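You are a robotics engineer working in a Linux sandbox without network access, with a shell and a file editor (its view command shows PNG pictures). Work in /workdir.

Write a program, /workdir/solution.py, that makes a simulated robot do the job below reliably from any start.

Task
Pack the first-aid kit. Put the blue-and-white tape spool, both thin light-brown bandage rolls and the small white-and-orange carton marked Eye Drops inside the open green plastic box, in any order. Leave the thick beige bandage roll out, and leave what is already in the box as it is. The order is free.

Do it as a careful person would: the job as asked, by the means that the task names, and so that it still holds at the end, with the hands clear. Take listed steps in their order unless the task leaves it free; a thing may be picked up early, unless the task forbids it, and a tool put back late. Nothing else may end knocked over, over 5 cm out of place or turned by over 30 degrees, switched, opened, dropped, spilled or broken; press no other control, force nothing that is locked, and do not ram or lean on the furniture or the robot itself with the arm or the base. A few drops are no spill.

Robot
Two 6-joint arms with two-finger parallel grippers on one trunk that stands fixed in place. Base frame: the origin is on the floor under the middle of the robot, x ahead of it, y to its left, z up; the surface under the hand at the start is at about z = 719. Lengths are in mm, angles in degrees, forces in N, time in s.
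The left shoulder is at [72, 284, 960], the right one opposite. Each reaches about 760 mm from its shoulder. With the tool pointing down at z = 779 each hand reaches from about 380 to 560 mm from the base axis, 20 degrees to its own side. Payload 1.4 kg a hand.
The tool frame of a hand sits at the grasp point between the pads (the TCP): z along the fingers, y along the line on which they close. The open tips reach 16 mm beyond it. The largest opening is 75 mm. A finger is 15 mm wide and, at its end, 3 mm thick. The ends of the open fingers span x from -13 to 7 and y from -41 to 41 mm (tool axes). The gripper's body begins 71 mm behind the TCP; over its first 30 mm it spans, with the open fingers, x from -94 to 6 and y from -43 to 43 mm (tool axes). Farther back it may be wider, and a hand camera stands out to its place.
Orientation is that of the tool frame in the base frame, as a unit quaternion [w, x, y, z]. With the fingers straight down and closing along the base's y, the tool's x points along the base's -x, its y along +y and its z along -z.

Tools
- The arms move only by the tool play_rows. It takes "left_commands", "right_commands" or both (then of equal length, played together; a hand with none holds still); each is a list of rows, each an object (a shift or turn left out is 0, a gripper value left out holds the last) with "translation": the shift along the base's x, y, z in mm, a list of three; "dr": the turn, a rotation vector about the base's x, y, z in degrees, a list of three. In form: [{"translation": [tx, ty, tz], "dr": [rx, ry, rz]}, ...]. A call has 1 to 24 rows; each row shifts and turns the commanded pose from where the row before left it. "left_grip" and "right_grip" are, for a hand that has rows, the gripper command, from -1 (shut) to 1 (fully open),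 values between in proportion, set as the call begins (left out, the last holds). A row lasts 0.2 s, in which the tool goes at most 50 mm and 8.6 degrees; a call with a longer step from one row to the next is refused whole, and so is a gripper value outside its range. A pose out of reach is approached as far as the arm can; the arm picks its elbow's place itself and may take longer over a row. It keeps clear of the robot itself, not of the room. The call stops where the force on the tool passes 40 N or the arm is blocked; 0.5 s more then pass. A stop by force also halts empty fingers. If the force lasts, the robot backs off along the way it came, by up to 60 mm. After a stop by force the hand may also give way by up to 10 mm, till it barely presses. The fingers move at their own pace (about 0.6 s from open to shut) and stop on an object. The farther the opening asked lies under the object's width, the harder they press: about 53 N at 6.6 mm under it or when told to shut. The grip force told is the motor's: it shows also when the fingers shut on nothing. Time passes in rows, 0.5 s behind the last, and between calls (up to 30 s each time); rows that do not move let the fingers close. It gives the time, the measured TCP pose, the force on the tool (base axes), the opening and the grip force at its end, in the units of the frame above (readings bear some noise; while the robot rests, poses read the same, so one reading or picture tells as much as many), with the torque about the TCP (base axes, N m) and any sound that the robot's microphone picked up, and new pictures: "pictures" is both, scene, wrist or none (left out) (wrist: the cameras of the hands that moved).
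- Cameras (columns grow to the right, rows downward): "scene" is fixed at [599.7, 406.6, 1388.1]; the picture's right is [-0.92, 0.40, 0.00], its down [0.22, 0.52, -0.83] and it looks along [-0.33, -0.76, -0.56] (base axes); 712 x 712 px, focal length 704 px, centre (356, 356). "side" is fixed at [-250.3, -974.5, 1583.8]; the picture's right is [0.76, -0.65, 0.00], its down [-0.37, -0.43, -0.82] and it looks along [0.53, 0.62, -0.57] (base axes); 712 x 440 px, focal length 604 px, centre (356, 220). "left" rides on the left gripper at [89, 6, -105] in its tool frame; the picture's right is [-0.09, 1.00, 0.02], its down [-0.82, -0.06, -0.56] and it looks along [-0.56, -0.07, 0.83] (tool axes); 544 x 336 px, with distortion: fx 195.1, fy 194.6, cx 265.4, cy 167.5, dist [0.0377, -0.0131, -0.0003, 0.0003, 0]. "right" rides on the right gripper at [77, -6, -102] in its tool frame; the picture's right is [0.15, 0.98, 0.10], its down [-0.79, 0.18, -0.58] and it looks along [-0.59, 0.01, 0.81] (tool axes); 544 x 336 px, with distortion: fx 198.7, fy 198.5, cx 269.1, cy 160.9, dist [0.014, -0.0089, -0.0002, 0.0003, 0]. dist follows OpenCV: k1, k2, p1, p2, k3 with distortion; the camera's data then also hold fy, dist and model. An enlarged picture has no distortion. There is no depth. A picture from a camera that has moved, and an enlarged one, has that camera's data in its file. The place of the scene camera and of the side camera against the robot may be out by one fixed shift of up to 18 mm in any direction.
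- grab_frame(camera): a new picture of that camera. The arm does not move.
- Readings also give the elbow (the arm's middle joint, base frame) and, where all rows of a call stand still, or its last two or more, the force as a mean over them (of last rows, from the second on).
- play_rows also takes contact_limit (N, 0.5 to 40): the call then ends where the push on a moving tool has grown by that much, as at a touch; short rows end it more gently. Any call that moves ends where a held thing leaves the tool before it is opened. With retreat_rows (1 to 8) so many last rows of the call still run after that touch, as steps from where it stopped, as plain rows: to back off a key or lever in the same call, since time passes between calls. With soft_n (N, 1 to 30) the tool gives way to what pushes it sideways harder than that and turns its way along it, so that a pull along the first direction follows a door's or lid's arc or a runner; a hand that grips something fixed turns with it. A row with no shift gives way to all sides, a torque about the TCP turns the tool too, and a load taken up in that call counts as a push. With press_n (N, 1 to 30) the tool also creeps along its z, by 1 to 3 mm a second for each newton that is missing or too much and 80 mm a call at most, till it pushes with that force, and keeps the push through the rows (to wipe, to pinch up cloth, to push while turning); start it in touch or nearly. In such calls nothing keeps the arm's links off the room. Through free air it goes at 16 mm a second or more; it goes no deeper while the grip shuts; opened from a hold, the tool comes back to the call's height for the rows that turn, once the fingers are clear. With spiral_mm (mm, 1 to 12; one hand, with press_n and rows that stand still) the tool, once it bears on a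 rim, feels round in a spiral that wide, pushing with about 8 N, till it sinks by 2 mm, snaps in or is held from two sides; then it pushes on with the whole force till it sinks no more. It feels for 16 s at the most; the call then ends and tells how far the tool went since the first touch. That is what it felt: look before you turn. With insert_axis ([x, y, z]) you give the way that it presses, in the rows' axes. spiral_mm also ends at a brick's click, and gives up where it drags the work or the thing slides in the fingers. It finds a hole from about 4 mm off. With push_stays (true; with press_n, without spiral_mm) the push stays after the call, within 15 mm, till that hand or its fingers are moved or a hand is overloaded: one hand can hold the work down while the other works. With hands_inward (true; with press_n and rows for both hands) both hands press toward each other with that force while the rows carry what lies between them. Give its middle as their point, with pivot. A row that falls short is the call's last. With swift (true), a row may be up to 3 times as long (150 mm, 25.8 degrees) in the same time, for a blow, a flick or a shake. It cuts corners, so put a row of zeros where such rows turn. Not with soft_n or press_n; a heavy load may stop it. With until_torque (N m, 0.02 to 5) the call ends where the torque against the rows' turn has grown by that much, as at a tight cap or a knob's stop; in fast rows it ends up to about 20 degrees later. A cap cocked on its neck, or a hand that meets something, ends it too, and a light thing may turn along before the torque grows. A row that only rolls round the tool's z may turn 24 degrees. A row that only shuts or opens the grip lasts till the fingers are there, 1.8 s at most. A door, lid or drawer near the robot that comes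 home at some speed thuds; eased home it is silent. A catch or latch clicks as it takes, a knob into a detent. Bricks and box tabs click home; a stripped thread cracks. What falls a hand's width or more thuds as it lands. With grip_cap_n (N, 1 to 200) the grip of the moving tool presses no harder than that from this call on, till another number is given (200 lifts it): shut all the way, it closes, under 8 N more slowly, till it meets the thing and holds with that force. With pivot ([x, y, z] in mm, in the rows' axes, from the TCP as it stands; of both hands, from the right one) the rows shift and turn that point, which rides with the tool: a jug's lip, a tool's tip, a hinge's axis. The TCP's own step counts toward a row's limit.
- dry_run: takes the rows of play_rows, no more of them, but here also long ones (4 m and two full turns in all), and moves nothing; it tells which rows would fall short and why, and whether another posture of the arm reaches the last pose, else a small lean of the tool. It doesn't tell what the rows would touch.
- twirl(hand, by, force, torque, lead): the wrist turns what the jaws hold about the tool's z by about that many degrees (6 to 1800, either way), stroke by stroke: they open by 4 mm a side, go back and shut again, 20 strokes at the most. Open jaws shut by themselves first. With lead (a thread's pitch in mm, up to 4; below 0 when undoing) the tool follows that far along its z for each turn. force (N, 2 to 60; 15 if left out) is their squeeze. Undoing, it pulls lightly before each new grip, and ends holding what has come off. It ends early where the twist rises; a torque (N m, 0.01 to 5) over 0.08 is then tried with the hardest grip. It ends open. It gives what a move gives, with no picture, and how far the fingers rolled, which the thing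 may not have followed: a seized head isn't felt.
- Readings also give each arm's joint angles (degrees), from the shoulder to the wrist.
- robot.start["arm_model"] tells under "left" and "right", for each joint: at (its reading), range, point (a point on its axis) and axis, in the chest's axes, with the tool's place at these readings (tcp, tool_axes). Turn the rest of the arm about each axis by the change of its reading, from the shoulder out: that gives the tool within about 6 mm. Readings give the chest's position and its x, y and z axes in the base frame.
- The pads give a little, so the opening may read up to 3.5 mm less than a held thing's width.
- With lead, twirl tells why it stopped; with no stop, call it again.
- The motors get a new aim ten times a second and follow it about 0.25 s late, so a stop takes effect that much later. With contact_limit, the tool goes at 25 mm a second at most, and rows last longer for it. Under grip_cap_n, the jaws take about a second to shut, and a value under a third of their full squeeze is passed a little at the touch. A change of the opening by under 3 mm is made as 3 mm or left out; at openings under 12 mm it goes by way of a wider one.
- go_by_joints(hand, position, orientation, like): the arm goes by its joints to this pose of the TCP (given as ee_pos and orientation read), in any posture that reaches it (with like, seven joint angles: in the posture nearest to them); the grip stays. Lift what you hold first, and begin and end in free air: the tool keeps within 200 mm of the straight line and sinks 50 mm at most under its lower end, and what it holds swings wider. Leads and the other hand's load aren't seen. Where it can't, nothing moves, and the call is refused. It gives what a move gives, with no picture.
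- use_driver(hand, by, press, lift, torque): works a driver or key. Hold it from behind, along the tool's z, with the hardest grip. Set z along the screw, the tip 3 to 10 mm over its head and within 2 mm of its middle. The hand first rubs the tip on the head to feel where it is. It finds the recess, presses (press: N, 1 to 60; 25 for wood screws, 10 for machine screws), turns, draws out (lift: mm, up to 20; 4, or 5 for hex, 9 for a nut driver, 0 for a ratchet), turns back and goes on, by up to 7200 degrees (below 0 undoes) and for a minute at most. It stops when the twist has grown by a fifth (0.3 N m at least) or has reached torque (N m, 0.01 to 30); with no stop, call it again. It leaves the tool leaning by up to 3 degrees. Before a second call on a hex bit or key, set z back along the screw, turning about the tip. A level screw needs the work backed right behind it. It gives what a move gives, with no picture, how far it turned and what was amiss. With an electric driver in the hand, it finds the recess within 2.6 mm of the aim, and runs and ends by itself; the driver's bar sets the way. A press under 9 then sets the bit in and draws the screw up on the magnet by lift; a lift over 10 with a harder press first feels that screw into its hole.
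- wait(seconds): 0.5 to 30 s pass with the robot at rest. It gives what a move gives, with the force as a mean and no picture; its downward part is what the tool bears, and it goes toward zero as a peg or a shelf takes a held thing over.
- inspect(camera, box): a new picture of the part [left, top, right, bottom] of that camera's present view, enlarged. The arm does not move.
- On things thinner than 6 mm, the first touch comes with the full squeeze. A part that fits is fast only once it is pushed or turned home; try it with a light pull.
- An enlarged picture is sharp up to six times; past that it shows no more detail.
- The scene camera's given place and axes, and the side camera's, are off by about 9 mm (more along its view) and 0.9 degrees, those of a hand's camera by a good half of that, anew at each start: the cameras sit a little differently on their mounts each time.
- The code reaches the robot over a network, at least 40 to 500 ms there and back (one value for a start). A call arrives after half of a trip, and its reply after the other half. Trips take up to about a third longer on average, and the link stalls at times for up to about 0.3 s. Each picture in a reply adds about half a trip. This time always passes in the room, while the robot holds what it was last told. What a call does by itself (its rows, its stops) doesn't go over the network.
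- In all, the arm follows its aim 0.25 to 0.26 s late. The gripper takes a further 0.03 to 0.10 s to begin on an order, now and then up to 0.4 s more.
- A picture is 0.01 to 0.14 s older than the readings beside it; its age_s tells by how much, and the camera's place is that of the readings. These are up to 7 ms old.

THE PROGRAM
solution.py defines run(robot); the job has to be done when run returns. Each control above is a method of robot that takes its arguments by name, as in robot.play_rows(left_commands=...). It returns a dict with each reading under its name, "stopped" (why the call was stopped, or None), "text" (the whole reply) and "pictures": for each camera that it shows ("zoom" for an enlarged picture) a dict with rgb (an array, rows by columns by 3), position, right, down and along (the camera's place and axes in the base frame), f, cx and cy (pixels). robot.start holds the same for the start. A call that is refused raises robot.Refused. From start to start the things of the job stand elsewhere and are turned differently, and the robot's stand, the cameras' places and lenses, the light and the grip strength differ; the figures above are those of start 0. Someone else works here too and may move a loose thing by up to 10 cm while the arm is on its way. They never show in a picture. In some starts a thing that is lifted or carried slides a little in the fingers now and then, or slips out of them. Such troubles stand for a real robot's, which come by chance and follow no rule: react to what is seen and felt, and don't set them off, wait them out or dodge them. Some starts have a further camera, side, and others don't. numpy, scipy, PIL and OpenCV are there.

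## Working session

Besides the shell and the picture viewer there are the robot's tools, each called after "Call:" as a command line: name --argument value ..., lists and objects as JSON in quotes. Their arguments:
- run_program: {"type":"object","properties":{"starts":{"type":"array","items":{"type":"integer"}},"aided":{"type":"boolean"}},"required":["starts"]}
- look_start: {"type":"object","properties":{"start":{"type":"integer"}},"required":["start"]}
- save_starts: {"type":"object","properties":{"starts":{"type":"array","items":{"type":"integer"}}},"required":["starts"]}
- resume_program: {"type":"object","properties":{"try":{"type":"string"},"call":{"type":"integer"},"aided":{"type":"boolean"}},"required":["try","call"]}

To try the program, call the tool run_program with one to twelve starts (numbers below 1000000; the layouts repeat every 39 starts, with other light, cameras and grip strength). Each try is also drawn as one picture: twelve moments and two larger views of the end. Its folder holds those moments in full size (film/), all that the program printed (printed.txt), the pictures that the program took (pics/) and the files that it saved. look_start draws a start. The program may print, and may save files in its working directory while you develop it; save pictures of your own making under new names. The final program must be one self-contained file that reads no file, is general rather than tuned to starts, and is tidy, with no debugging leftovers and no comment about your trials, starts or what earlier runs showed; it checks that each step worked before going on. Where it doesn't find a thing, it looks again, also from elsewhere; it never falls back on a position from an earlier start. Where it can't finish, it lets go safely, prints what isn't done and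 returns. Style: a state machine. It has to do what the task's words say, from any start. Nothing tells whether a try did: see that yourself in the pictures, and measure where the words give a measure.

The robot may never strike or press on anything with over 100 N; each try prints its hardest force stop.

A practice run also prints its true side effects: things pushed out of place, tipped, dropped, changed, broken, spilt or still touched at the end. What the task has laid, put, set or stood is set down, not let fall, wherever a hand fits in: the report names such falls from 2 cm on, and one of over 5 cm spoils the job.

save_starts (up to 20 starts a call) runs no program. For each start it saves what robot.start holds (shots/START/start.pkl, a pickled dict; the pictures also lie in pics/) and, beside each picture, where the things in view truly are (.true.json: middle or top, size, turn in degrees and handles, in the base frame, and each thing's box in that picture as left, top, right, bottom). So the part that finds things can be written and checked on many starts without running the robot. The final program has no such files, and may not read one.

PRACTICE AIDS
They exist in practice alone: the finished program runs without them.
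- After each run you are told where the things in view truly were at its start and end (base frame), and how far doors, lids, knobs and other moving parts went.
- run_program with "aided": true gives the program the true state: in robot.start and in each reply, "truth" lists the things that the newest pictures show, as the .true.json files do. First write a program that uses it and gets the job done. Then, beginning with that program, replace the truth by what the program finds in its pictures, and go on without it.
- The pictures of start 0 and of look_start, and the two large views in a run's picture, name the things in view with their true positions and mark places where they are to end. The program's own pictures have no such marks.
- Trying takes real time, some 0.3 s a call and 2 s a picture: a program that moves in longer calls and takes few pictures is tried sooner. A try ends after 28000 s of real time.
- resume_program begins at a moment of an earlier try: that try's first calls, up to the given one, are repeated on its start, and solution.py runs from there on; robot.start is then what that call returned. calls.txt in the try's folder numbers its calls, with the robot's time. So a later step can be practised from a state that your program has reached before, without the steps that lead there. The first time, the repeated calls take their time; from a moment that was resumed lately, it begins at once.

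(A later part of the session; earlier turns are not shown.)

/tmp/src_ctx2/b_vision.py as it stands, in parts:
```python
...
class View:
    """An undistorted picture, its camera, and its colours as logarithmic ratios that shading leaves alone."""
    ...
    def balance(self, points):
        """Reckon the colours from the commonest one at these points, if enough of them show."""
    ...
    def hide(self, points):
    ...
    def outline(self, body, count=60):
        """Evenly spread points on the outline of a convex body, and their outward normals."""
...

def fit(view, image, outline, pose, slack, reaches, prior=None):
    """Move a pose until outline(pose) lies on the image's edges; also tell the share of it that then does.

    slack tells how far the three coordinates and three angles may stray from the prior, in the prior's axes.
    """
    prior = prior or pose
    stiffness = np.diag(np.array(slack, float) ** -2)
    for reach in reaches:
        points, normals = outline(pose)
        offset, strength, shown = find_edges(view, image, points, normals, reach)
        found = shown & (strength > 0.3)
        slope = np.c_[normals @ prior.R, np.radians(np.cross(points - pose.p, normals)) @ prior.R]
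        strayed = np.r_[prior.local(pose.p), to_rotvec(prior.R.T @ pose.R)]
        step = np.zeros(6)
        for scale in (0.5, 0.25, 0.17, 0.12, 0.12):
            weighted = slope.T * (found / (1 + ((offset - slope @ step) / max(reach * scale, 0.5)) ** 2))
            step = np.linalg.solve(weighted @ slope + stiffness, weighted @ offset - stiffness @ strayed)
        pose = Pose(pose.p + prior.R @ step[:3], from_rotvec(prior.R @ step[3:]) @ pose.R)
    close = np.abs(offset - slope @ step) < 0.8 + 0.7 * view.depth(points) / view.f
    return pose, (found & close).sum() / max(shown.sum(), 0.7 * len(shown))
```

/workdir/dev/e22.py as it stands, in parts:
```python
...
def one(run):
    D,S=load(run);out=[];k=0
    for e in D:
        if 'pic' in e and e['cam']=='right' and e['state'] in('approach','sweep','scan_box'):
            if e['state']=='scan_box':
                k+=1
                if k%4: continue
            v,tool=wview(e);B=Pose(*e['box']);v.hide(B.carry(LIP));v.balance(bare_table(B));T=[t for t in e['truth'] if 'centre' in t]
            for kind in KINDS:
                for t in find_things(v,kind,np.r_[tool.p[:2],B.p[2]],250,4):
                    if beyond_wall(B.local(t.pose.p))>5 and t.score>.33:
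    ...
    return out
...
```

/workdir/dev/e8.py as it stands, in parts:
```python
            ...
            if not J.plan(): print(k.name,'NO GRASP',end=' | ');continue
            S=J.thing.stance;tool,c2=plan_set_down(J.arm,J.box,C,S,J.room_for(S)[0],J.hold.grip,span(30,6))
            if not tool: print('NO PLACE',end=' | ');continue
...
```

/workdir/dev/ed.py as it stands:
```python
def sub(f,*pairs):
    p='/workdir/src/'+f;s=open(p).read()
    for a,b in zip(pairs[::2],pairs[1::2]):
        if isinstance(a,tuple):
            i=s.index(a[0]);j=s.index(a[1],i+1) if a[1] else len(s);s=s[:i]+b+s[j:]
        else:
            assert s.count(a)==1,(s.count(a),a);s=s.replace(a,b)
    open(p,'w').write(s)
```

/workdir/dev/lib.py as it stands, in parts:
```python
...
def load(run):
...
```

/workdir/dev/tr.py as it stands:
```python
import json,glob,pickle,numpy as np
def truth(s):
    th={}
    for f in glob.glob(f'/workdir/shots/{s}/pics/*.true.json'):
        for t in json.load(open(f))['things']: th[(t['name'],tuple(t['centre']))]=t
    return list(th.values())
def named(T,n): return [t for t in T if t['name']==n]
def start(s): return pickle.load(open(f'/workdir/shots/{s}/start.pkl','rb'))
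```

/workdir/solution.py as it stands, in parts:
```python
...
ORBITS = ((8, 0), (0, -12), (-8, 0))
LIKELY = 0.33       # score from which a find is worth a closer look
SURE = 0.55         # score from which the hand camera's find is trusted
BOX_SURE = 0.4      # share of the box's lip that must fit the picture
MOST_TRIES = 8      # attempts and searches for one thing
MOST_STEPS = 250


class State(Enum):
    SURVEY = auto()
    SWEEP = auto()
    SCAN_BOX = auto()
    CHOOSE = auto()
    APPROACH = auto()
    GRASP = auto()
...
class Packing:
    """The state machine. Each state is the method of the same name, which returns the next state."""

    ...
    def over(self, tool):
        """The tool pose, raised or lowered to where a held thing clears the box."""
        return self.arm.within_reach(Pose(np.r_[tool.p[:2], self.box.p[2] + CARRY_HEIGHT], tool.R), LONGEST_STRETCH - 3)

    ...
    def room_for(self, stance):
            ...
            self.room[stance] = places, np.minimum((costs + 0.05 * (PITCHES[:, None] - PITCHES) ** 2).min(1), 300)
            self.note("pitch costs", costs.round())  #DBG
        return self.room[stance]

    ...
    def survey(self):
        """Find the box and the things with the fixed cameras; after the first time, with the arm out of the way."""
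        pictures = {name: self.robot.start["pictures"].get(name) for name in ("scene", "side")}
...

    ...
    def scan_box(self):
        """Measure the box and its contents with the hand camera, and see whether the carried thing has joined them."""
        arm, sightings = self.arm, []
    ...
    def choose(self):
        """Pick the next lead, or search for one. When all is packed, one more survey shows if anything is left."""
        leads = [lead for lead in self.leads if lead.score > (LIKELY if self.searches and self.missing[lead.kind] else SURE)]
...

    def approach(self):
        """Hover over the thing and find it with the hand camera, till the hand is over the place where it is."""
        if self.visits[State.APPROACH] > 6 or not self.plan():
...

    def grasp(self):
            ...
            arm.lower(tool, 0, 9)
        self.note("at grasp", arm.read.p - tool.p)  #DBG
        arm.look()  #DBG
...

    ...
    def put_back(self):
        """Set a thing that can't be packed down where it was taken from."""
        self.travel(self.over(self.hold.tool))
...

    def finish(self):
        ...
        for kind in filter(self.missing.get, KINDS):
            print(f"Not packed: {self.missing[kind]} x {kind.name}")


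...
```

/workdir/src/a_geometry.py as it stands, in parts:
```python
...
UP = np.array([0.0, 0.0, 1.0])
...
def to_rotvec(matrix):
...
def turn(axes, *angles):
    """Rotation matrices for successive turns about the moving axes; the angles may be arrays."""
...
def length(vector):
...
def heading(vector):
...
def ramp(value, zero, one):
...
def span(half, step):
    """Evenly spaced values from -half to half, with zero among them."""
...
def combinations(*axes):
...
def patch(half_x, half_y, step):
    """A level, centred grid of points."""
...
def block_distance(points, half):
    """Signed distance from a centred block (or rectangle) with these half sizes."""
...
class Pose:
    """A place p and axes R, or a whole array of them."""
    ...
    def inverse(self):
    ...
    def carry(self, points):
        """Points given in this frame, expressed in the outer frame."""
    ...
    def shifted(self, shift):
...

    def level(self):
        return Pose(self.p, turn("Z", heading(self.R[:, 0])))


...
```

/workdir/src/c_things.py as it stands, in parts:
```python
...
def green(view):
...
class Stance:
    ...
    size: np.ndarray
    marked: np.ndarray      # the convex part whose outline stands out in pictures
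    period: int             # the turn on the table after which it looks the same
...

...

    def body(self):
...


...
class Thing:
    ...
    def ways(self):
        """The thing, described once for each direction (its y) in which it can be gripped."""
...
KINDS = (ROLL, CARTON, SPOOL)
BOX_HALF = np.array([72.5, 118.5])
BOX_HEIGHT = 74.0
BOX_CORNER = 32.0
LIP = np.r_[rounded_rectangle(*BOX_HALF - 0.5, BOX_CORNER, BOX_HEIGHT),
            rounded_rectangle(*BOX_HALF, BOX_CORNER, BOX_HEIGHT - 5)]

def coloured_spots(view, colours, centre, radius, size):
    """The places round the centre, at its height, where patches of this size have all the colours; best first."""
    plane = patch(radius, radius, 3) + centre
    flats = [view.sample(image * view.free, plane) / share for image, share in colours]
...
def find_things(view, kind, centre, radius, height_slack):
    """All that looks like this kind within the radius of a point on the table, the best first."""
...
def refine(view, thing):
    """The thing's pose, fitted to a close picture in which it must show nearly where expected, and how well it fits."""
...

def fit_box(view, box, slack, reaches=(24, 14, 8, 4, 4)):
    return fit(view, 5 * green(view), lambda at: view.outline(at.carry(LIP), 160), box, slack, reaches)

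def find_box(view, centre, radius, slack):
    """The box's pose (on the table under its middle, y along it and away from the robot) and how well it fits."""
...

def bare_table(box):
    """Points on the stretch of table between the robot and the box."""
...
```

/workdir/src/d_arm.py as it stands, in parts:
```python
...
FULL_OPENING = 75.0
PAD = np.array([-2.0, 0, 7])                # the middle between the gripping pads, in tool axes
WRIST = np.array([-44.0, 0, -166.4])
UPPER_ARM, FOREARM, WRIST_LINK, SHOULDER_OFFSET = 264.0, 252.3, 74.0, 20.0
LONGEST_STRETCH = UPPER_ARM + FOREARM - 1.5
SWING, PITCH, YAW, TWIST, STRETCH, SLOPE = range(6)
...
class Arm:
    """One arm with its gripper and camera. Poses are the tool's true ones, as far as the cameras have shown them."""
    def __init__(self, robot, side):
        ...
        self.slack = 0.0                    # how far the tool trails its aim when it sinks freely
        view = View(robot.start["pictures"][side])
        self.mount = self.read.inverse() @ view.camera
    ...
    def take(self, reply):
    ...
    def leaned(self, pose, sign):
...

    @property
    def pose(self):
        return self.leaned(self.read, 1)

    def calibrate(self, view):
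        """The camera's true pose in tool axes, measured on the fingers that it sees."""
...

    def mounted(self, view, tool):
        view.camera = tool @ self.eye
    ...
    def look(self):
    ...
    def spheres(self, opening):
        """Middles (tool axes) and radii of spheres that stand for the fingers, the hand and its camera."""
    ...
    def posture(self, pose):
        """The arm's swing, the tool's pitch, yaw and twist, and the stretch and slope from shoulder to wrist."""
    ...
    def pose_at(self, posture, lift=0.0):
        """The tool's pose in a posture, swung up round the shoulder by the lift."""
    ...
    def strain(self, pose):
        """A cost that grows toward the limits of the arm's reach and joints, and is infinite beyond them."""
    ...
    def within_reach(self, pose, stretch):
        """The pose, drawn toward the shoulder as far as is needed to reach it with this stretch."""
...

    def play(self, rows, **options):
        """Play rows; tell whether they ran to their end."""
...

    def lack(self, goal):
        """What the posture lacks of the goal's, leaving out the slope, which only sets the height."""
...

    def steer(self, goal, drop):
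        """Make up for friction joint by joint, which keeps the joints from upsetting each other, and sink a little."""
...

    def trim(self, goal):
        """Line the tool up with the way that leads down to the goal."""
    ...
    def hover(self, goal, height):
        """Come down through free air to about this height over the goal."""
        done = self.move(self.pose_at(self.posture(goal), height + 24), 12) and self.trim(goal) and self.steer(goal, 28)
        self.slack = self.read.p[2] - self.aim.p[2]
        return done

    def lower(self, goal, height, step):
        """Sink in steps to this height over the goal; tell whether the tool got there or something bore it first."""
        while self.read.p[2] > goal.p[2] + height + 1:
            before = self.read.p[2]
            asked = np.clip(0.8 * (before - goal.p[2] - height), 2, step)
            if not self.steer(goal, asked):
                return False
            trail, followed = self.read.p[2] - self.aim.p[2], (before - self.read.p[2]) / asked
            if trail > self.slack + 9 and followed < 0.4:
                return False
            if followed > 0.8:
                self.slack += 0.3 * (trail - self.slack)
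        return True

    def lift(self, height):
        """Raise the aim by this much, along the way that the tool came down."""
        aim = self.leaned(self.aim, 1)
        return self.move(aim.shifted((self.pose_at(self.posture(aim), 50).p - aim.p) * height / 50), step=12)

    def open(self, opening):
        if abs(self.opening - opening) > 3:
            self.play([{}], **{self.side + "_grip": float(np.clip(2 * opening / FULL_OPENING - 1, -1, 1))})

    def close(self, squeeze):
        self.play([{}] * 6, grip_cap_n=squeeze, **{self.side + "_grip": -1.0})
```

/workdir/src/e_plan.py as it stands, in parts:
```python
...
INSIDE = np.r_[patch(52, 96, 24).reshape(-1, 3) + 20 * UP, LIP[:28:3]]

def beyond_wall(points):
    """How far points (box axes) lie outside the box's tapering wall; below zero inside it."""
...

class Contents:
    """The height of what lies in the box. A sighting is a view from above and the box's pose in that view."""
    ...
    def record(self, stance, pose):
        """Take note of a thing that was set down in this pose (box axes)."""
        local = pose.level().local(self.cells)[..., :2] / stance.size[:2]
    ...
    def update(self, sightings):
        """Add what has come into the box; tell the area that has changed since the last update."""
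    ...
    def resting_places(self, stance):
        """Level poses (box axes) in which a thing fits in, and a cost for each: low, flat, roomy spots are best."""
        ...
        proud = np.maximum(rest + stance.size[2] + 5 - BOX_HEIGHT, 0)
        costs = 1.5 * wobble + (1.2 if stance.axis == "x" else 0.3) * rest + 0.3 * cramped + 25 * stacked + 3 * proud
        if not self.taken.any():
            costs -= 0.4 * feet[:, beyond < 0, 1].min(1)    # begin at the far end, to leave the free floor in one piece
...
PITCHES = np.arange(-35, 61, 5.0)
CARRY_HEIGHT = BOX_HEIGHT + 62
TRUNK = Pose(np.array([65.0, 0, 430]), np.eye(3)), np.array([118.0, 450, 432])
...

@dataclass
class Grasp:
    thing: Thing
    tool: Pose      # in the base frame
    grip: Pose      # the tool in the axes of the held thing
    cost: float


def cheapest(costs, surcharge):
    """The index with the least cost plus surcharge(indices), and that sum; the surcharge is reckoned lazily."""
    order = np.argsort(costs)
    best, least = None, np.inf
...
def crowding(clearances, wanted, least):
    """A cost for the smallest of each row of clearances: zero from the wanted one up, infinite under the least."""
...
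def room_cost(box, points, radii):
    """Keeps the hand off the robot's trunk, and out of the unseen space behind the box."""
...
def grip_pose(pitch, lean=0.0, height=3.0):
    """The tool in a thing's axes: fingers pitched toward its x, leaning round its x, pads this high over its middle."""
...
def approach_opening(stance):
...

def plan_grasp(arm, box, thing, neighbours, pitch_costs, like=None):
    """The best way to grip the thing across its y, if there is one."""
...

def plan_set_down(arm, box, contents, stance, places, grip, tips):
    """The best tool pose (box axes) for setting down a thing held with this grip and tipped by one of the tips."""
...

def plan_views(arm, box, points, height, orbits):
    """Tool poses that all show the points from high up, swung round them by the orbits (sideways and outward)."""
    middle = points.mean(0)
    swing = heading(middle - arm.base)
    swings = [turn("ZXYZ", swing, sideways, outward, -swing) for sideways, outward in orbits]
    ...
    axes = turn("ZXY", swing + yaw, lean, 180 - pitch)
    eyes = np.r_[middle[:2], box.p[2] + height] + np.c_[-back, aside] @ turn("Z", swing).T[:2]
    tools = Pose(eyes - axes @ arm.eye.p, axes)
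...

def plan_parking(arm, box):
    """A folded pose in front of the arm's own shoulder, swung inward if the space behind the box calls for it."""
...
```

```bash
cd /workdir && cp -r src /tmp/src_ctx3 && cd dev && python - <<'E'
from ed import sub
sub('b_vision.py',
'''def fit(view, image, outline, pose, slack, reaches, prior=None):''','''def fit(view, image, outline, pose, slack, reaches, prior=None, least_shown=0.7):''',
'max(shown.sum(), 0.7 * len(shown))','max(shown.sum(), least_shown * len(shown))')
sub('c_things.py',
('def fit_box(','def find_box'),'''def fit_box(view, box, slack, reaches=(24, 14, 8, 4, 4), **options):
    return fit(view, 5 * green(view), lambda at: view.outline(at.carry(LIP), 160), box, slack, reaches, **options)


def refit_box(view, box):
    """The box's pose in a close picture that may show only a part of it, and how well that part fits."""
    fits = [fit_box(view, box.shifted(shift), [12, 12, 5, 1.5, 1.5, 1.5], (14, 8, 4, 4), prior=box, least_shown=0.3)
            for shift in patch(16, 16, 16).reshape(-1, 3)]
    return max(fits, key=lambda found: found[1])


''')
sub('d_arm.py',
('    def play(','    def lack'),'''    def play(self, aims, **options):
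        """Lead the arm's aim through these poses, one row for each; tell whether they ran to their end."""
        for first in range(0, len(aims), 24):
            path = [self.aim, *aims[first:first + 24]]
            rows = [{"translation": (end.p - start.p).tolist(), "dr": to_rotvec(end.R @ start.R.T).tolist()}
                    for start, end in zip(path, path[1:])]
            try:
                reply = self.robot.play_rows(**{self.side + "_commands": rows}, **options)
            except self.robot.Refused:
                return False
            self.take(reply)
            self.aim = path[-1]
            behind = self.read.inverse() @ self.aim
            if reply["stopped"] or length(behind.p) > 50 or length(to_rotvec(behind.R)) > 9:
                self.aim = self.read
                return False
        return True

    def move(self, goal, step=25.0):
        """Ease the arm's aim along a straight line, turning the tool the way that its joints allow."""
        start = self.leaned(self.aim, 1)
        first, last = self.posture(start)[:STRETCH], self.posture(goal)[:STRETCH]
        count = int(max(length(goal.p - start.p) / step, np.abs(last - first).sum() / 5.3)) + 3
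        aims = []
        for share in np.sin(np.linspace(0, np.pi / 2, count + 1)[1:]) ** 2:
            aim = Pose(start.p + share * (goal.p - start.p), turn("ZYXZ", *first + share * (last - first)))
            aims.append(Pose(self.within_reach(self.leaned(aim, 1), LONGEST_STRETCH + 2).p, aim.R))
        return self.play(aims)

''',
'self.play([{}], ','self.play([self.aim], ','self.play([{}] * 6,','self.play([self.aim] * 6,')
E
grep -h "n=24" ../runs/011_*/log.txt | sed -E 's/.*lag=\[([^]]*)\].*/\1/' | awk '{printf "%.0f ", sqrt($1*$1+$2*$2+$3*$3)}'; grep -A3 "^  14[5-8] " ../runs/011_start2/log.txt | grep " r t" | cut -c1-220;  grep -h "out of reach" ../runs/011_*/log.txt | sed -E 's/  */ /g' | cut -c1-260
```

```text
38 17 59 18 31 23 2 32 13 4 25 40 8 14 40 34 32 11 9 7 27 36 25 15 36 7 9 47 7 13 12 37 178 18 165 159 7 36 179 179 105 167 162 9 37 179 167 81 151 144 8 39 180 18 236 233 9 68 76 7 153 3 33 148 87 49 97 106 9 75 23 11 10 4 4 50 38 11 49 6 10 3 26 60 39 18 55 9 28 12 5 15 39 58 56 9 48 46 9 80 8 5 19   146 r t=314.1 n=24 p=[468.1 -35.4 868.0] lag=[ 15.7 -95.5   2.5] F=[9.2 7.9 0.4] o=74.4 g=0.0  
  147 r t=318.8 n=20 p=[ 477.7 -131.4  864.8] lag=[6.1 0.5 5.7] F=[-1.4 -0.8 -1.7] o=74.4 g=0.1  
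 153 r t=310.3 n=10 p=[446.1 102.3 909.6] lag=[-16.9 7.2 -6.4] F=[ -4.9 -10.3 -1.0] o=75.0 g=0.1 right hand out of reach, approached as far as the arm can: row 8 (row 8: the arm would meet the other arm; short by 4.0 mm and 1.0 degrees)
 155 r t=315.9 n=24 p=[401.5 16.4 895.1] lag=[ -74.8 -146.3 8.1] F=[4.0 6.8 0.2] o=75.0 g=0.0 right hand out of reach, approached as far as the arm can: row 22 (row 22: joint 4 at its end (1 is at the shoulder); short by 6.0 mm and 6.0 degrees)
 156 r t=316.8 n=24 p=[398.5 11.5 896.9] lag=[ -71.8 -141.4 6.3] F=[-2.7 -3.5 -1.9] o=75.0 g=0.0 right hand out of reach, approached as far as the arm can: row 1 (row 1: joint 4 at its end (1 is at the shoulder); short by 2.0 mm and 3.0 degrees)
 173 r t=360.8 n=24 p=[ 614.2 -118.0 930.6] lag=[-64.4 166.8 -15.3] F=[-2.7 -0.1 0.5] o=75.0 g=0.1 right hand out of reach, approached as far as the arm can: row 1 (row 1: the arm can't take that pose from this posture; short by 7.0 mm and 6.0 degrees)
 174 r t=361.9 n=9 p=[ 612.1 -115.4 929.7] lag=[-62.3 164.2 -14.4] F=[-1.6 -1.7 0.7] o=75.0 g=0.0 right hand out of reach, approached as far as the arm can: row 2 (row 2: the arm can't take that pose from this posture; short by 3.0 mm and 2.0 degrees)
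 177 r t=370.9 n=17 p=[438.6 98.6 895.9] lag=[-9.4 10.9 7.3] F=[2.4 4.3 1.0] o=75.0 g=0.1 right hand out of reach, approached as far as the arm can: row 12 (row 12: the arm would meet the other arm; short by 4.0 mm and 2.0 degrees)
 179 r t=376.0 n=24 p=[399.8 20.2 891.3] lag=[ -73.1 -150.1 11.9] F=[-0.9 -1.0 -2.0] o=75.0 g=0.0 right hand out of reach, approached as far as the arm can: row 20 (row 20: joint 4 at its end (1 is at the shoulder); short by 6.0 mm and 5.0 degrees)
 180 r t=376.9 n=24 p=[397.9 15.2 891.8] lag=[ -71.2 -145.1 11.4] F=[-5.3 -5.8 -3.1] o=75.0 g=0.1 right hand out of reach, approached as far as the arm can: row 1 (row 1: joint 4 at its end (1 is at the shoulder); short by 2.0 mm and 3.0 degrees)
 195 r t=413.1 n=24 p=[ 607.5 -107.8 926.9] lag=[-57.7 156.6 -11.6] F=[-0.2 -0.3 0.4] o=75.0 g=0.0 right hand out of reach, approached as far as the arm can: row 2 (row 2: the arm can't take that pose from this posture; short by 4.0 mm and 3.0 degrees)
 196 r t=414.4 n=9 p=[ 602.9 -101.6 925.4] lag=[-53.1 150.4 -10.1] F=[-1.9 -1.5 1.1] o=75.0 g=0.0 right hand out of reach, approached as far as the arm can: row 3 (row 3: the arm can't take that pose from this posture; short by 3.0 mm and 2.0 degrees)
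 199 r t=423.0 n=14 p=[437.2 100.2 902.3] lag=[-8.0 9.3 0.9] F=[2.1 3.4 0.1] o=75.0 g=0.1 right hand out of reach, approached as far as the arm can: row 10 (row 10: the arm would meet the other arm; short by 4.0 mm and 2.0 degrees)
 201 r t=428.5 n=24 p=[392.1 6.2 893.9] lag=[ -65.4 -136.1 9.3] F=[ 2.1 3.1 -0.8] o=75.0 g=0.1 right hand out of reach, approached as far as the arm can: row 22 (row 22: joint 4 at its end (1 is at the shoulder); short by 2.0 mm and 3.0 degrees)
 202 r t=429.6 n=24 p=[388.5 -0.5 895.1] lag=[ -61.8 -129.4 8.1] F=[-0.4 0.4 -0.1] o=75.0 g=0.1 right hand out of reach, approached as far as the arm can: row 2 (row 2: joint 4 at its end (1 is at the shoulder); short by 6.0 mm and 6.0 degrees)
 220 r t=475.3 n=10 p=[444.5 101.6 914.7] lag=[-15.3 7.9 -11.5] F=[-2.4 -5.0 -0.7] o=75.0 g=0.1 right hand out of reach, approached as far as the arm can: row 9 (row 9: the arm would meet the other arm; short by 10.0 mm and 2.0 degrees)
 222 r t=478.6 n=24 p=[431.7 81.2 904.9] lag=[-105.0 -211.1 -1.7] F=[ 0.5 1.7 -1.2] o=75.0 g=0.0 right hand out of reach, approached as far as the arm can: row 11 (row 11: the arm can't take that pose from this posture; short by 4.0 mm and 3.0 degrees)
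 223 r t=479.5 n=24 p=[429.7 78.6 905.2] lag=[-103.0 -208.5 -2.0] F=[ 1.7 1.5 -1.3] o=75.0 g=0.1 right hand out of reach, approached as far as the arm can: row 1 (row 1: joint 4 at its end (1 is at the shoulder); short by 3.0 mm and 4.0 degrees)
 144 r t=306.3 n=20 p=[457.0 93.0 881.1] lag=[-129.4 3.1 -10.6] F=[1.4 1.0 0.7] o=74.4 g=0.1 right hand out of reach, approached as far as the arm can: row 5 (row 5: the arm would meet the other arm; short by 7.0 mm and 3.0 degrees)
 165 r t=374.3 n=12 p=[ 684.6 -304.3 819.3] lag=[-0.0 -1.9 30.7] F=[-0.9 0.4 -0.5] o=38.4 g=11.2 right hand out of reach, approached as far as the arm can: row 10 (row 10: the arm is stretched; short by 10.0 mm and 0.0 degrees)
```

```bash
cd /workdir/dev && cat > e23.py <<'E'
from lib import *
D,S=load('011_start15');A=Arm(type('R',(),dict(start=S)),'right')
def bend(p):
    _, pitch, _, twist, stretch, slope = A.posture(p)
    return pitch-slope-np.degrees(np.arccos(np.clip((stretch ** 2 + FOREARM ** 2 - UPPER_ARM ** 2) / (2 * stretch * FOREARM), -1, 1)))-13.8
for e in D:
    if 'aim' in e and e['n'] in(152,153,155,156,171,172,173,174,175,176): print(e['n'],A.posture(Pose(*e['aim'])),round(bend(Pose(*e['aim']))),e['aim'][0],e['q'])
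E
python e23.py
```

```text
153 [ 59.8 171.4  26.2 -88.9 511.0  73.5] 76 [ 429.2  109.5  903.2] [58.2, 63.4, 0.0, 33.8, 71.3, 117.4, -88.5]
155 [ 19.2 203.1 -13.2  54.0 425.5  70.4] 83 [ 326.7 -129.9  903.2] [51.6, 63.4, 0.0, 30.9, 88.1, 106.0, -36.3]
156 [ 19.2 203.1 -13.2  54.0 425.5  70.4] 83 [ 326.7 -129.9  903.2] [51.1, 62.1, 0.0, 32.8, 87.9, 105.4, -33.9]
172 [ 47.7 152.8  32.9 -86.4 499.4  75.5] 49 [ 549.8   48.8  915.3] [15.8, 66.0, 0.0, 16.9, 67.0, 87.9, 25.0]
173 [ 47.7 152.8  32.9 -86.4 499.4  75.5] 49 [ 549.8   48.8  915.3] [15.8, 66.1, 0.0, 16.6, 67.1, 88.0, 25.0]
174 [ 47.7 152.8  32.9 -86.4 499.4  75.5] 49 [ 549.8   48.8  915.3] [16.4, 66.4, 0.0, 16.1, 67.6, 88.8, 23.3]
176 [ 59.8 171.4  26.2 -88.9 511.0  73.5] 76 [ 429.2  109.5  903.2] [45.3, 66.2, 0.0, 24.2, 74.1, 106.9, -46.4]
```

```bash
cd /workdir/dev && python - <<'E'
from ed import sub
sub('d_arm.py',
('    def play(','    def lack'),'''    def play(self, aims, **options):
        """Lead the arm's aim through these poses, one row for each; tell whether the tool has followed."""
        for first in range(0, len(aims), 24):
            path = [self.aim, *aims[first:first + 24]]
            rows = [{"translation": (end.p - start.p).tolist(), "dr": to_rotvec(end.R @ start.R.T).tolist()}
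                    for start, end in zip(path, path[1:])]
            try:
                reply = self.robot.play_rows(**{self.side + "_commands": rows}, **options)
            except self.robot.Refused:
                return False
            self.take(reply)
            failed = reply["stopped"] or not self.read.near(path[-1], 50, 9)
            self.aim = self.read if failed or "out of reach" in reply["text"] else path[-1]
            if failed:
                return False
        return True

    def move(self, goal, step=25.0):
        """Ease the arm from its posture into the goal's, with the tool's height changing evenly."""
        start = self.leaned(self.aim, 1)
        first, last = self.posture(start), self.posture(self.within_reach(goal, LONGEST_STRETCH + 1))
        count = int(max(length(goal.p - start.p) / step, np.abs(last - first)[:STRETCH].sum() / 5.3)) + 3
        aims = []
        for share in np.sin(np.linspace(0, np.pi / 2, count + 1)[1:]) ** 2:
            posture = first + share * (last - first)
            sag = start.p[2] + share * (goal.p[2] - start.p[2]) - self.pose_at(posture).p[2]
            aims.append(self.leaned(self.pose_at(posture, sag), -1))
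        return self.play(aims)

''',
('    def steer(','    def trim'),'''    def steer(self, goal, drop, gain=0.8):
        """Make up for friction joint by joint, which keeps the joints from upsetting each other, and sink a little."""
        return self.move(self.pose_at(self.posture(self.leaned(self.aim, 1)) + gain * self.lack(goal), -drop), step=6)

''',
'''        self.slack = self.read.p[2] - self.aim.p[2]
''','''        self.slack = self.trail
''',
('    def lower(','    def open'),'''    def lower(self, goal, height, step):
        """Sink in steps to this height over the goal; tell whether the tool got there or something bore it first."""
        while self.read.p[2] > goal.p[2] + height + 1:
            before = self.read.p[2]
            asked = np.clip(0.8 * (before - goal.p[2] - height), 2, step)
            if not self.steer(goal, asked, 0.8 * ramp(self.trail - self.slack, 6, 3)):
                return False
            followed = (before - self.read.p[2]) / asked
            if self.trail > self.slack + 9 and followed < 0.4:
                return False
            if followed > 0.8:
                self.slack += 0.3 * (self.trail - self.slack)
        return True

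    def lift(self, height):
        """Raise the aim by this much, along the way that the tool came down."""
        return self.move(self.pose_at(self.posture(self.leaned(self.aim, 1)), height), step=12)

    def ease_off(self):
        """Take the push off whatever bears the tool."""
        self.lift(max(self.trail - self.slack, 0))

''',
'''    def calibrate(''','''    @property
    def trail(self):
        return self.read.p[2] - self.aim.p[2]

    def calibrate(''',
'''WRIST = np.array''','''TIP = np.array([0.0, 0, 16])
WRIST = np.array''')
sub('a_geometry.py',
'''    def level(self):''','''    def near(self, other, distance, angle):
        return length(self.p - other.p) < distance and length(to_rotvec(self.R @ other.R.T)) < angle

    def level(self):''')
sub('e_plan.py',
'''        costs = 1.5 * wobble + (1.2 if stance.axis == "x" else 0.3) * rest + 0.3 * cramped + 25 * stacked + 3 * proud
''','''        # Thin or clear things may lie unseen along the foot of the long walls.
        by_wall = np.maximum(np.abs(feet[:, beyond < 0, 0]).max(1) + 34 - BOX_HALF[0], 0) * ramp(rest, 26, 18)
        costs = (1.5 * wobble + (1.2 if stance.axis == "x" else 0.3) * rest + 0.3 * cramped + 25 * stacked + 3 * proud
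                 + 1.2 * by_wall)
''',
('@dataclass\nclass Grasp','def cheapest'),'''@dataclass
class Hold:
    """A way to take hold of a thing: to grip it, or to drag it."""
    thing: Thing
    tool: Pose                  # in the base frame
    cost: float
    grip: Pose = None           # the tool in the axes of the gripped thing
    drag: np.ndarray = None     # the shift by which the thing is dragged


''',
('def plan_grasp(','def plan_set_down'),'''def table_cost(arm, box, thing, neighbours, tools, opening):
    """Keeps the hand off the table on which the thing lies, and off the box and the thing's neighbours."""
    middles, radii = arm.spheres(opening)
    points = tools.carry(middles)
    local = box.local(points)
    off_box = block_distance(np.maximum(np.stack([beyond_wall(local) + 50, local[..., 2]], -1), 0), [55, BOX_HEIGHT])
    off_table = points[..., 2] - thing.pose.p[2] + thing.stance.size[2] / 2
    cost = (room_cost(box, points, radii) + crowding(off_box - radii, 22, 0)
            + crowding((off_table - radii) / (1 + radii / 4), 4, 0))
    for other in neighbours:
        off_other = block_distance(other.pose.local(points), other.stance.size / 2)
        cost += np.minimum(crowding(off_other - radii, 6, -3), 60)
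    return cost


def change_cost(tools, like):
    return 0.0 if like is None else 0.15 * np.minimum(length(to_rotvec(tools.R @ like.R.T)), 40)


def plan_grasp(arm, box, thing, neighbours, like, pitch_costs):
    """The best way to grip the thing across its y, if there is one; a tool pose near the given one is preferred."""
    stance = thing.stance
    yaws = np.arange(0, 360, 4 if stance.axis == "z" else 180)
    heights = [3] if stance.axis == "x" else [3, 7, 11]
    yaw, pitch, lean, height = combinations(yaws, np.arange(PITCHES[0], PITCHES[-1], 2.5), span(30, 5), heights).T
    tools = thing.pose.level() @ Pose(np.zeros(3), turn("Z", yaw)) @ grip_pose(pitch, lean, height)
    above = arm.within_reach(tools.shifted(CARRY_HEIGHT * UP), 490)
    costs = (arm.strain(tools) + arm.strain(above) + np.interp(pitch, PITCHES, pitch_costs) + change_cost(tools, like)
             + 1.5 * height + lean ** 2 * (0.02 if stance.axis == "x" else 0.06) + 0.6 * stance.size[1])
    opening = approach_opening(stance)
    best, cost = cheapest(costs, lambda batch: table_cost(arm, box, thing, neighbours, tools[batch], opening))
    return None if best is None else Hold(thing, tools[best], cost, grip=grip_pose(pitch[best], 0, height[best]))


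def plan_drag(arm, box, thing, neighbours, like):
    """The best way to lay the shut fingertips on the far half of a far thing's top and draw it nearer, if any."""
    if length((thing.pose.p - arm.base)[:2]) < LONGEST_STRETCH:
        return None
    swing = heading(thing.pose.p - arm.base)
    way, pitch, yaw, twist = combinations(span(30, 15), np.arange(20, 66, 2.5), span(40, 5), [-90, -60, 60, 90]).T
    outward = turn("Z", swing + way)[..., 0]
    axes = turn("ZYXZ", swing, 180 - pitch, yaw, twist)
    tools = Pose(thing.pose.p + 12 * outward + thing.stance.size[2] / 2 * UP - axes @ TIP, axes)
    drags = -DRAG_LENGTH * outward
    costs = DRAG_COST + arm.strain(tools) + 0.01 * way ** 2 + 0.2 * pitch + 10 * np.abs(axes[:, 2, 0])
    best, cost = cheapest(costs, lambda batch: sum(
        table_cost(arm, box, thing, neighbours, poses[batch], 0) for poses in (tools, tools.shifted(drags))) / 2)
    return None if best is None else Hold(thing, tools[best], cost, drag=drags[best])


''',
'CARRY_HEIGHT = BOX_HEIGHT + 62','''CARRY_HEIGHT = BOX_HEIGHT + 72
DRAG_LENGTH = 30.0
DRAG_COST = 110.0''',
'def plan_parking(','''def plan_sweep(arm, box):
    """Tool poses, high over the table, from which the hand camera sees all that the arm reaches."""
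    swing, radius = np.array([(-35, 240), (10, 240), (50, 240), (45, 400), (15, 400), (-20, 400)]).T
    swing = -arm.outward * swing
    tools = Pose(arm.base + turn("Z", swing)[..., 0] * radius[:, None], turn("ZY", swing, 180))
    middles, radii = arm.spheres(FULL_OPENING)
    return [tool for tool in tools if box is None or np.isfinite(room_cost(box, tool.carry(middles), radii))]


def plan_parking(''')
E
cat > ../src/f_job.py <<'E'
# ---------------------------------------------------------------- the job

NOMINAL_TABLE = np.array([450.0, 0, 719])
ORBITS = ((8, 0), (0, -12), (-8, 0))
LIKELY = 0.33       # score from which a find is worth a closer look
SURE = 0.55         # score from which a find is trusted
BOX_SURE = 0.4      # share of the box's lip that must fit the picture
MOST_TRIES = 10     # attempts and searches for one thing
MOST_STEPS = 300


class State(Enum):
    SURVEY = auto()
    SEEK_BOX = auto()
    SWEEP = auto()
    SCAN_BOX = auto()
    CHOOSE = auto()
    APPROACH = auto()
    AIM = auto()
    DRAG = auto()
    GRASP = auto()
    CARRY = auto()
    CHECK_BOX = auto()
    SET_DOWN = auto()
    PUT_BACK = auto()
    FINISH = auto()


class Packing:
    """The state machine. Each state is the method of the same name, which returns the next state."""

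    def __init__(self, robot):
        self.robot = robot
        self.arm, self.idle = Arm(robot, "right"), Arm(robot, "left")
        self.box = None             # level pose of the box
        self.contents = None
        self.viewpoints = []        # tool poses from which the box is scanned where it now stands
        self.room = {}              # stance -> its resting places in the box, and the cost of each pitch of the fingers
        self.leads = []             # things seen outside the box, still to be looked at closely
        self.missing = {kind: kind.count for kind in KINDS}
        self.tries = dict.fromkeys(KINDS, 0)
        self.searches = 0           # surveys and sweeps since a thing was last packed
        self.visits = Counter()     # how often each state was entered since a thing was last chosen
        self.thing = None           # the chosen thing
        self.neighbours = []
        self.hold = None
        self.carried = False        # whether it has been lifted, and so may be in the box
        self.target = None          # the tool pose in which it is set down, in box axes
        self.goal = None            # the same pose in the base frame

    def run(self):
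        state = State.SURVEY
        for _ in range(MOST_STEPS):
            if state is State.FINISH:
                break
            self.visits[state] += 1
            state = getattr(self, state.name.lower())()
        self.finish()

    # ---- helpers

    def over(self, tool):
        """The tool pose, raised or lowered to where a held thing clears the box."""
        raised = Pose(np.r_[tool.p[:2], self.box.p[2] + CARRY_HEIGHT], tool.R)
        return self.arm.within_reach(raised, LONGEST_STRETCH - 3)

    def travel(self, goal):
        """Rise clear of the box, then go to the goal; by way of the start pose if the direct way is barred."""
        arm = self.arm
        under = self.box.p[2] + CARRY_HEIGHT - arm.aim.p[2]
        if under > 15 and not arm.lift(under):
            return False
        return arm.move(goal) or (arm.move(arm.home) and arm.move(goal))

    def holding(self):
        return self.carried and self.arm.shut and self.arm.opening > 0.5 * self.thing.stance.size[1]

    def let_go(self):
        self.arm.ease_off()
        self.arm.open(self.thing.stance.size[1] + 10)

    def relocate(self, box):
        self.box, self.viewpoints = box, []

    def add_lead(self, thing):
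        for lead in self.leads:
            if lead.kind is thing.kind and length(lead.pose.p - thing.pose.p) < 30:
                lead.score = max(lead.score, thing.score) + 0.1
                return
        self.leads.append(thing)

    def try_again(self):
        self.tries[self.thing.kind] += 1
        self.add_lead(self.thing)
        return State.CHOOSE

    def room_for(self, stance):
        if stance not in self.room:
            places = self.contents.resting_places(stance)
            costs = [plan_set_down(self.arm, self.box, self.contents, stance, places, grip_pose(pitch), [0])[1]
                     for pitch in PITCHES]
            tipping = 0.05 * (PITCHES[:, None] - PITCHES) ** 2
            self.room[stance] = places, np.minimum((costs + tipping).min(1), 300)
            self.note("pitch costs", np.round(costs))  #DBG
        return self.room[stance]

    def plan(self):
        """Choose how to take hold of the thing, keeping near the last choice; tell whether there is a way."""
        like = self.hold and self.hold.tool
        holds = [plan_drag(self.arm, self.box, self.thing, self.neighbours, like)]
        holds += [plan_grasp(self.arm, self.box, way, self.neighbours, like, self.room_for(way.stance)[1])
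                  for way in self.thing.ways()]
        self.hold = min(filter(None, holds), key=lambda hold: hold.cost, default=None)
        if self.hold:
            self.thing = self.hold.thing
        self.note("grasp", self.hold and ([h and round(h.cost) for h in holds], self.thing.stance.size[1], 180 - to_rotvec(self.hold.grip.R)[1].round() % 360 if self.hold.grip else self.hold.drag, self.hold.tool.p, self.arm.posture(self.hold.tool)[1:5].round()))  #DBG
        return self.hold is not None

    # ---- states

    def survey(self):
        """Find the box and the things with the fixed cameras; after the first time, with the arm out of the way."""
        pictures = {name: picture for name, picture in self.robot.start["pictures"].items()
                    if name in ("scene", "side")}
        if self.box:
            self.travel(self.arm.home)
            pictures = {name: self.robot.grab_frame(camera=name)["pictures"][name] for name in pictures}
        views = [View(picture) for picture in pictures.values()]
        finds = [find_box(view, NOMINAL_TABLE, 700, [30, 30, 1, 1, 1, 10]) for view in views]
        box, support = max(finds, key=lambda found: found[1])
        if support > BOX_SURE and not (self.viewpoints and length(box.p - self.box.p) < 70):
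            self.relocate(box.level())
        if not self.box:
            return State.SEEK_BOX
        self.leads = []
        for view, (box, support) in zip(views, finds):
            box = box.level() if support > BOX_SURE else self.box
            balance_on_table(view, box)
            for kind in KINDS:
                for thing in loose_things(view, box, kind, box.carry(np.array([0, -170.0, 0])), 450, 1):
                    thing.pose = thing.pose.shifted(self.box.p - box.p)
                    self.add_lead(thing)
        if self.viewpoints:
            return State.CHOOSE
        self.idle.move(plan_parking(self.idle, self.box))
        return State.SCAN_BOX

    def seek_box(self):
        """Look for the box with the hand camera."""
        for pose in plan_sweep(self.arm, None):
            self.arm.move(pose)
            box, support = find_box(self.arm.look(), NOMINAL_TABLE, 700, [30, 30, 10, 4, 4, 10])
            if support > BOX_SURE:
                self.relocate(box.level())
                return State.SURVEY
        return State.FINISH

    def sweep(self):
        """Look for the missing things with the hand camera."""
        self.leads = [lead for lead in self.leads if lead.score > SURE]
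        for pose in plan_sweep(self.arm, self.box):
            self.travel(pose)
            view = balance_on_table(self.arm.look(), self.box)
            for kind in filter(self.missing.get, KINDS):
                for thing in loose_things(view, self.box, kind, pose.carry(np.array([-60.0, 0, 0])), 260, 4):
                    self.add_lead(thing)
        return State.CHOOSE

    def scan_box(self):
        """Measure the box and its contents with the hand camera, and see whether the carried thing has joined them."""
        arm, sightings = self.arm, []
        if self.visits[State.SCAN_BOX] > 6:
            return State.FINISH
        self.viewpoints = self.viewpoints or plan_views(arm, self.box, ORBITS)
        for pose in self.viewpoints:
            self.travel(pose)
            arm.open(FULL_OPENING)
            view = arm.look()
            box, support = find_box(view, self.box.p, 200, [30, 30, 10, 4, 4, 10])
            self.note("scan", support, box and (box.p, to_rotvec(box.R @ self.box.R.T)))  #DBG
            if support > BOX_SURE and length(box.p - self.box.p) > 40:
                self.relocate(box.level())
                return State.SCAN_BOX
            if support > BOX_SURE:
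                sightings.append((view, box))
                tool = arm.read
        if len(sightings) < 2:
            self.viewpoints = []
            return State.SURVEY
        axes = Rotation.from_matrix([box.R for _, box in sightings]).mean().as_matrix()
        sightings = [(view, fit_box(view, Pose(box.p, axes), [20, 20, 20, 0.1, 0.1, 0.3], (8, 4, 4))[0])
                     for view, box in sightings]
        box = arm.level_by(sightings[-1][1], tool)
        if not self.contents:
            self.contents = Contents(sightings)
            for lead in self.leads:
                lead.pose = lead.pose.shifted(box.p - self.box.p)
        self.box, self.room = box, {}
        gain = self.contents.update(sightings)
        self.note("gain", gain)  #DBG
        if self.carried:
            self.carried = False
            if gain < 0.25 * self.thing.stance.size[:2].prod():
                return self.try_again()
            self.missing[self.thing.kind] = max(self.missing[self.thing.kind] - 1, 0)
            self.tries[self.thing.kind] = self.searches = 0
        return State.CHOOSE

    def choose(self):
        """Pick the next lead, or search for one. When all is packed, one more survey shows if anything is left."""
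        doubtful = LIKELY if self.searches else SURE
        leads = [lead for lead in self.leads if lead.score > (doubtful if self.missing[lead.kind] else SURE + 0.15)]
        kinds = [kind for kind in KINDS
                 if self.tries[kind] < MOST_TRIES and (self.missing[kind] or any(lead.kind is kind for lead in leads))]
        if not kinds:
            self.searches += 1
            return State.SURVEY if self.searches == 1 else State.FINISH
        kind = min(kinds, key=lambda kind: self.tries[kind] // 4)
        leads = [lead for lead in leads if lead.kind is kind]
        if not leads:
            self.tries[kind] += 2
            self.searches += 1
            return State.SURVEY if self.searches % 2 else State.SWEEP
        self.thing = max(leads, key=lambda lead: lead.score)
        self.leads.remove(self.thing)
        self.visits.clear()
        self.neighbours, self.hold = [], None
        return State.APPROACH

    def approach(self):
        """Hover over the thing and find it with the hand camera, till the hand is over the place where it is."""
        if self.visits[State.APPROACH] > 6 or not self.plan():
            return State.CHOOSE
        above, old = self.over(self.hold.tool), self.thing
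        arrived = self.travel(above)
        self.arm.open(FULL_OPENING)
        view = balance_on_table(self.arm.look(), self.box)
        finds = [thing for kind in KINDS for thing in loose_things(view, self.box, kind, old.pose.p, 140, 4)]
        self.note("finds", [(t.kind.name[0], round(t.score, 2), t.pose.p, heading(t.pose.R[:, 0]).round()) for t in finds if t.kind is old.kind])  #DBG
        finds = [thing for thing in finds if thing.score > SURE]
        alike = [thing for thing in finds if thing.kind is old.kind]
        if not alike:
            return State.CHOOSE
        self.thing = max(alike, key=lambda thing: thing.score - length(thing.pose.p - old.pose.p) / 400)
        self.neighbours = [thing for thing in finds if length((thing.pose.p - self.thing.pose.p)[:2]) > 24]
        if not self.plan():
            return State.CHOOSE
        return State.AIM if arrived and above.near(self.over(self.hold.tool), 20, 15) else State.APPROACH

    def aim(self):
        """Look once more from just over the thing, to see that it is still there, and exactly where."""
        arm, thing, planned = self.arm, self.thing, self.hold.tool
        if not arm.hover(planned, thing.stance.size[2] + 16):
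            return self.try_again()
        pose, support = refine(balance_on_table(arm.look(), self.box), thing)
        self.note("refine", support, thing.pose.local(pose.p), to_rotvec(thing.pose.R.T @ pose.R))  #DBG
        if support > 0.45 and length(pose.p - thing.pose.p) < 12:
            thing.pose = pose
        elif self.visits[State.AIM] == 1:
            return State.APPROACH
        if not self.plan() or not self.hold.tool.near(planned, 25, 20):
            return State.APPROACH
        return State.GRASP if self.hold.grip else State.DRAG

    def drag(self):
        """Lay the shut fingertips on a thing that is too far off to be gripped, and draw it nearer."""
        arm, tool = self.arm, self.hold.tool
        arm.open(0)
        if arm.trim(tool) and arm.lower(tool, 10, 9):
            arm.lower(tool, -10, 4)
            self.note("at drag", arm.read.p - tool.p)  #DBG
            arm.look()  #DBG
            arm.move(arm.leaned(arm.aim, 1).shifted(self.hold.drag), step=3)
            arm.look()  #DBG
        return self.try_again()

    def grasp(self):
        """Lower the open fingers round the thing and shut them; their opening tells whether they hold it."""
        arm, thing, tool = self.arm, self.thing, self.hold.tool
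        arm.open(approach_opening(thing.stance))
        if arm.trim(tool):
            arm.lower(tool, 0, 9)
        self.note("at grasp", arm.read.p - tool.p)  #DBG
        if length(arm.read.p - tool.p) > 9:
            return self.try_again()
        arm.close(thing.kind.squeeze)
        if abs(arm.opening + 2 - thing.stance.size[1]) > 6:
            arm.open(max(approach_opening(thing.stance), arm.opening + 12))
            return self.try_again()
        self.carried = True
        self.leads = [lead for lead in self.leads if length(lead.pose.p - thing.pose.p) > 25]
        return State.CARRY

    def carry(self):
        """Take the thing over its place in the box, and measure from there where the box is."""
        arm, stance, grip = self.arm, self.thing.stance, self.hold.grip
        places, _ = self.room_for(stance)
        self.target, _ = plan_set_down(arm, self.box, self.contents, stance, places, grip, span(30, 6))
        if self.target is None or self.visits[State.CARRY] > 5:
            return State.PUT_BACK
        self.note("set down", _, (self.target @ grip.inverse()).p, Rotation.from_matrix((self.target @ grip.inverse()).R).as_euler("ZXY", True).round(), self.arm.posture(self.box @ self.target)[1:5].round())  #DBG
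        arrived = self.travel(self.over(self.box @ self.target))
        if not self.holding():
            return State.SCAN_BOX
        if not arrived:
            return State.CARRY
        view = arm.look()
        view.hide((arm.pose @ grip.inverse()).carry(1.2 * stance.body()))
        box, support = refit_box(view, self.box)
        self.note("refit", support, box.p - self.box.p, to_rotvec(box.R @ self.box.R.T))  #DBG
        if support < 2 * BOX_SURE and not self.visits[State.CHECK_BOX]:
            return State.CHECK_BOX
        if support < BOX_SURE:
            box = self.box
        way = self.target.p - box.local(arm.read.p)
        self.goal = Pose(arm.read.p + box.level().R @ way, box.R @ self.target.R)
        return State.SET_DOWN

    def check_box(self):
        """Draw back to where the whole box shows, and see whether it has been moved."""
        for pose in plan_views(self.arm, self.box, [(0, 0)]):
            self.travel(pose)
            box, support = find_box(self.arm.look(), self.box.p, 200, [30, 30, 4, 1, 1, 10])
            if support > BOX_SURE and not box.near(self.box, 15, 6):
                self.relocate(box.level())
        return State.CARRY

    def set_down(self):
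        """Lower the thing till something bears it, and let go if that is about where it was meant to rest."""
        arm, goal = self.arm, self.goal
        if arm.hover(goal, self.box.p[2] + BOX_HEIGHT + 42 - goal.p[2]) and arm.lower(goal, 10, 12):
            arm.lower(goal, -35, 5)
        self.note("touch", arm.slack, arm.read.p - goal.p)  #DBG
        arm.look()  #DBG
        if not self.holding():
            return State.SCAN_BOX
        reached = self.target.shifted((arm.read.p - goal.p) @ self.box.R)
        if reached.p[2] > self.target.p[2] + 22:
            places, costs = self.room_for(self.thing.stance)[0]
            costs += 30 * ramp(length(places.p - self.target.p), 50, 20)
            return State.CARRY
        self.contents.record(self.thing.stance, reached @ self.hold.grip.inverse())
        self.let_go()
        return State.SCAN_BOX

    def put_back(self):
        """Set a thing that can't be packed down where it was taken from."""
        tool = self.hold.tool
        self.travel(self.over(tool))
        self.arm.hover(tool, 50)
        self.arm.lower(tool, -20, 5)
        self.let_go()
        return State.SCAN_BOX

    def finish(self):
        """Clear the hand, and tell what is not done."""
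        if self.holding():
            self.put_back()
        if self.box:
            self.travel(self.arm.home)
        else:
            print("The green box was not found.")
        for kind in filter(self.missing.get, KINDS):
            print(f"Not packed: {self.missing[kind]} x {kind.name}")


def run(robot):
    Packing(robot).run()
E
python - <<'E'
from ed import sub
sub('c_things.py',('def bare_table',None),'''def balance_on_table(view, box):
    """Ready a view for finding loose things: hide the box, and reckon the colours from the table in front of it."""
    view.hide(box.carry(LIP))
    view.balance(box.carry(patch(170, 150, 12) + [0, -BOX_HALF[1] - 200, 0]))
    return view


def loose_things(view, box, kind, centre, radius, height_slack):
    """All that may well be a thing of this kind on the table outside the box."""
    finds = find_things(view, kind, np.r_[centre[:2], box.p[2]], radius, height_slack)
    return [thing for thing in finds if thing.score > LIKELY and beyond_wall(box.local(thing.pose.p)) > 5]
''',
'''

def coloured_spots(''','''
LIKELY = 0.33       # score from which a find is worth a closer look
SURE = 0.55         # score from which a find is trusted
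BOX_SURE = 0.4      # share of the box's lip that must fit the picture


def beyond_wall(points):
    """How far points (box axes) lie outside the box's tapering wall; below zero inside it."""
    return (block_distance(points[..., :2], BOX_HALF - BOX_CORNER) - BOX_CORNER
            + np.interp(points[..., 2], [0, BOX_HEIGHT], [11, 5]))


def coloured_spots(''')
sub('f_job.py',('LIKELY = 0.33','MOST_TRIES'),'')
sub('e_plan.py',('def beyond_wall','class Contents'),'',
('def plan_views(','    swing = heading(middle'),'''def plan_views(arm, box, orbits):
    """Tool poses that all show the box's inside from high up, swung round it by the orbits (sideways and outward)."""
    points = box.carry(INSIDE)
    middle = points.mean(0)
''','box.p[2] + height]','box.p[2] + SCAN_HEIGHT]','DRAG_LENGTH = 30.0','SCAN_HEIGHT = 280.0\nDRAG_LENGTH = 30.0')
sub('d_arm.py',
'''    def mounted(''','''    def level_by(self, box, read):
        """Correct the lean so that the box, as seen from this read pose, stands level; tell the box's pose then."""
        seen = self.leaned(read, 1).inverse() @ box
        self.lean += turn("Z", -heading(read.p - self.base)) @ np.degrees(np.cross(box.R[:, 2], UP))
        return (self.leaned(read, 1) @ seen).level()

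    def mounted(''',
'''        view = View(robot.start''','''        self.shut = False                   # whether the fingers are told to squeeze
        view = View(robot.start''',
('    def open(',None),'''    def open(self, opening):
        if self.shut or abs(self.opening - opening) > 3:
            self.play([self.aim], **{self.side + "_grip": float(np.clip(2 * opening / FULL_OPENING - 1, -1, 1))})
        self.shut = False

    def close(self, squeeze):
        self.play([self.aim] * 6, grip_cap_n=squeeze, **{self.side + "_grip": -1.0})
        self.shut = True
''')
E
sed -i 's/v.hide(B.carry(LIP));v.balance(bare_table(B))/balance_on_table(v,B)/' e22.py
sed -i "s/            S=J.thing.stance;tool/            if not J.hold.grip: print('DRAG',round(J.hold.cost),J.hold.drag,J.arm.posture(J.hold.tool),end=' | ');continue\n            S=J.thing.stance;tool/" e8.py
python e8.py 1 2 7 10 13 15 17 8 14 19
```

```text
1: b28 p35 c4+2 l0 t0 | b28 p10 c5+6 l0 t0 | e56 p-15 c13+11 l6 t-6 | t39 p42 c14+19 l0 t12 | 9s
2: b28 p42 c34+1 l0 t0 | b28 p10 c5+4 l0 t0 | e31 p-28 c7+36 l0 t-12 | t39 p12 c4+0 l0 t0 | 9s
7: b28 p35 c4+1 l-10 t0 | b28 p10 c5+4 l0 t0 | e31 p15 c6+8 l6 t-6 | t39 p38 c9+12 l0 t12 | 8s
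10: b28 p35 c4+16 l0 t0 | b28 p15 c6+4 l0 t-6 | e31 p40 c5+5 l0 t0 | t39 p48 c25+23 l0 t18 | 10s
13: b28 p40 c4+8 l0 t0 | b28 p25 c8+3 l0 t0 | e31 p22 c5+14 l6 t-6 | t39 p40 c81+7 l0 t12 | 11s
15: b28 p30 c5+28 l0 t0 | b28 p35 c8+9 l10 t0 | e31 p42 c4+18 l0 t0 | DRAG 133 [-30.0   0.2  -0.0] [ 23.2 124.1  22.1 -85.1 508.6  99.5] | 9s
17: b28 p42 c6+6 l0 t0 | b28 p10 c5+7 l-10 t0 | e31 p35 c10+6 l0 t0 | t39 p45 c41+17 l0 t12 | 8s
8: b28 p45 c5+5 l0 t0 | b28 p25 c8+3 l0 t0 | e31 p35 c4+7 l0 t0 | t39 p45 c19+20 l0 t18 | 8s
14: b28 p30 c5+8 l0 t0 | b28 p10 c5+6 l-10 t0 | e31 p40 c5+4 l0 t0 | t39 p45 c22+21 l0 t18 | 10s
19: b28 p30 c4+4 l0 t0 | b28 p10 c5+4 l0 t0 | e31 p25 c5+4 l0 t0 | t39 p15 c35+0 l0 t0 | 11s
```

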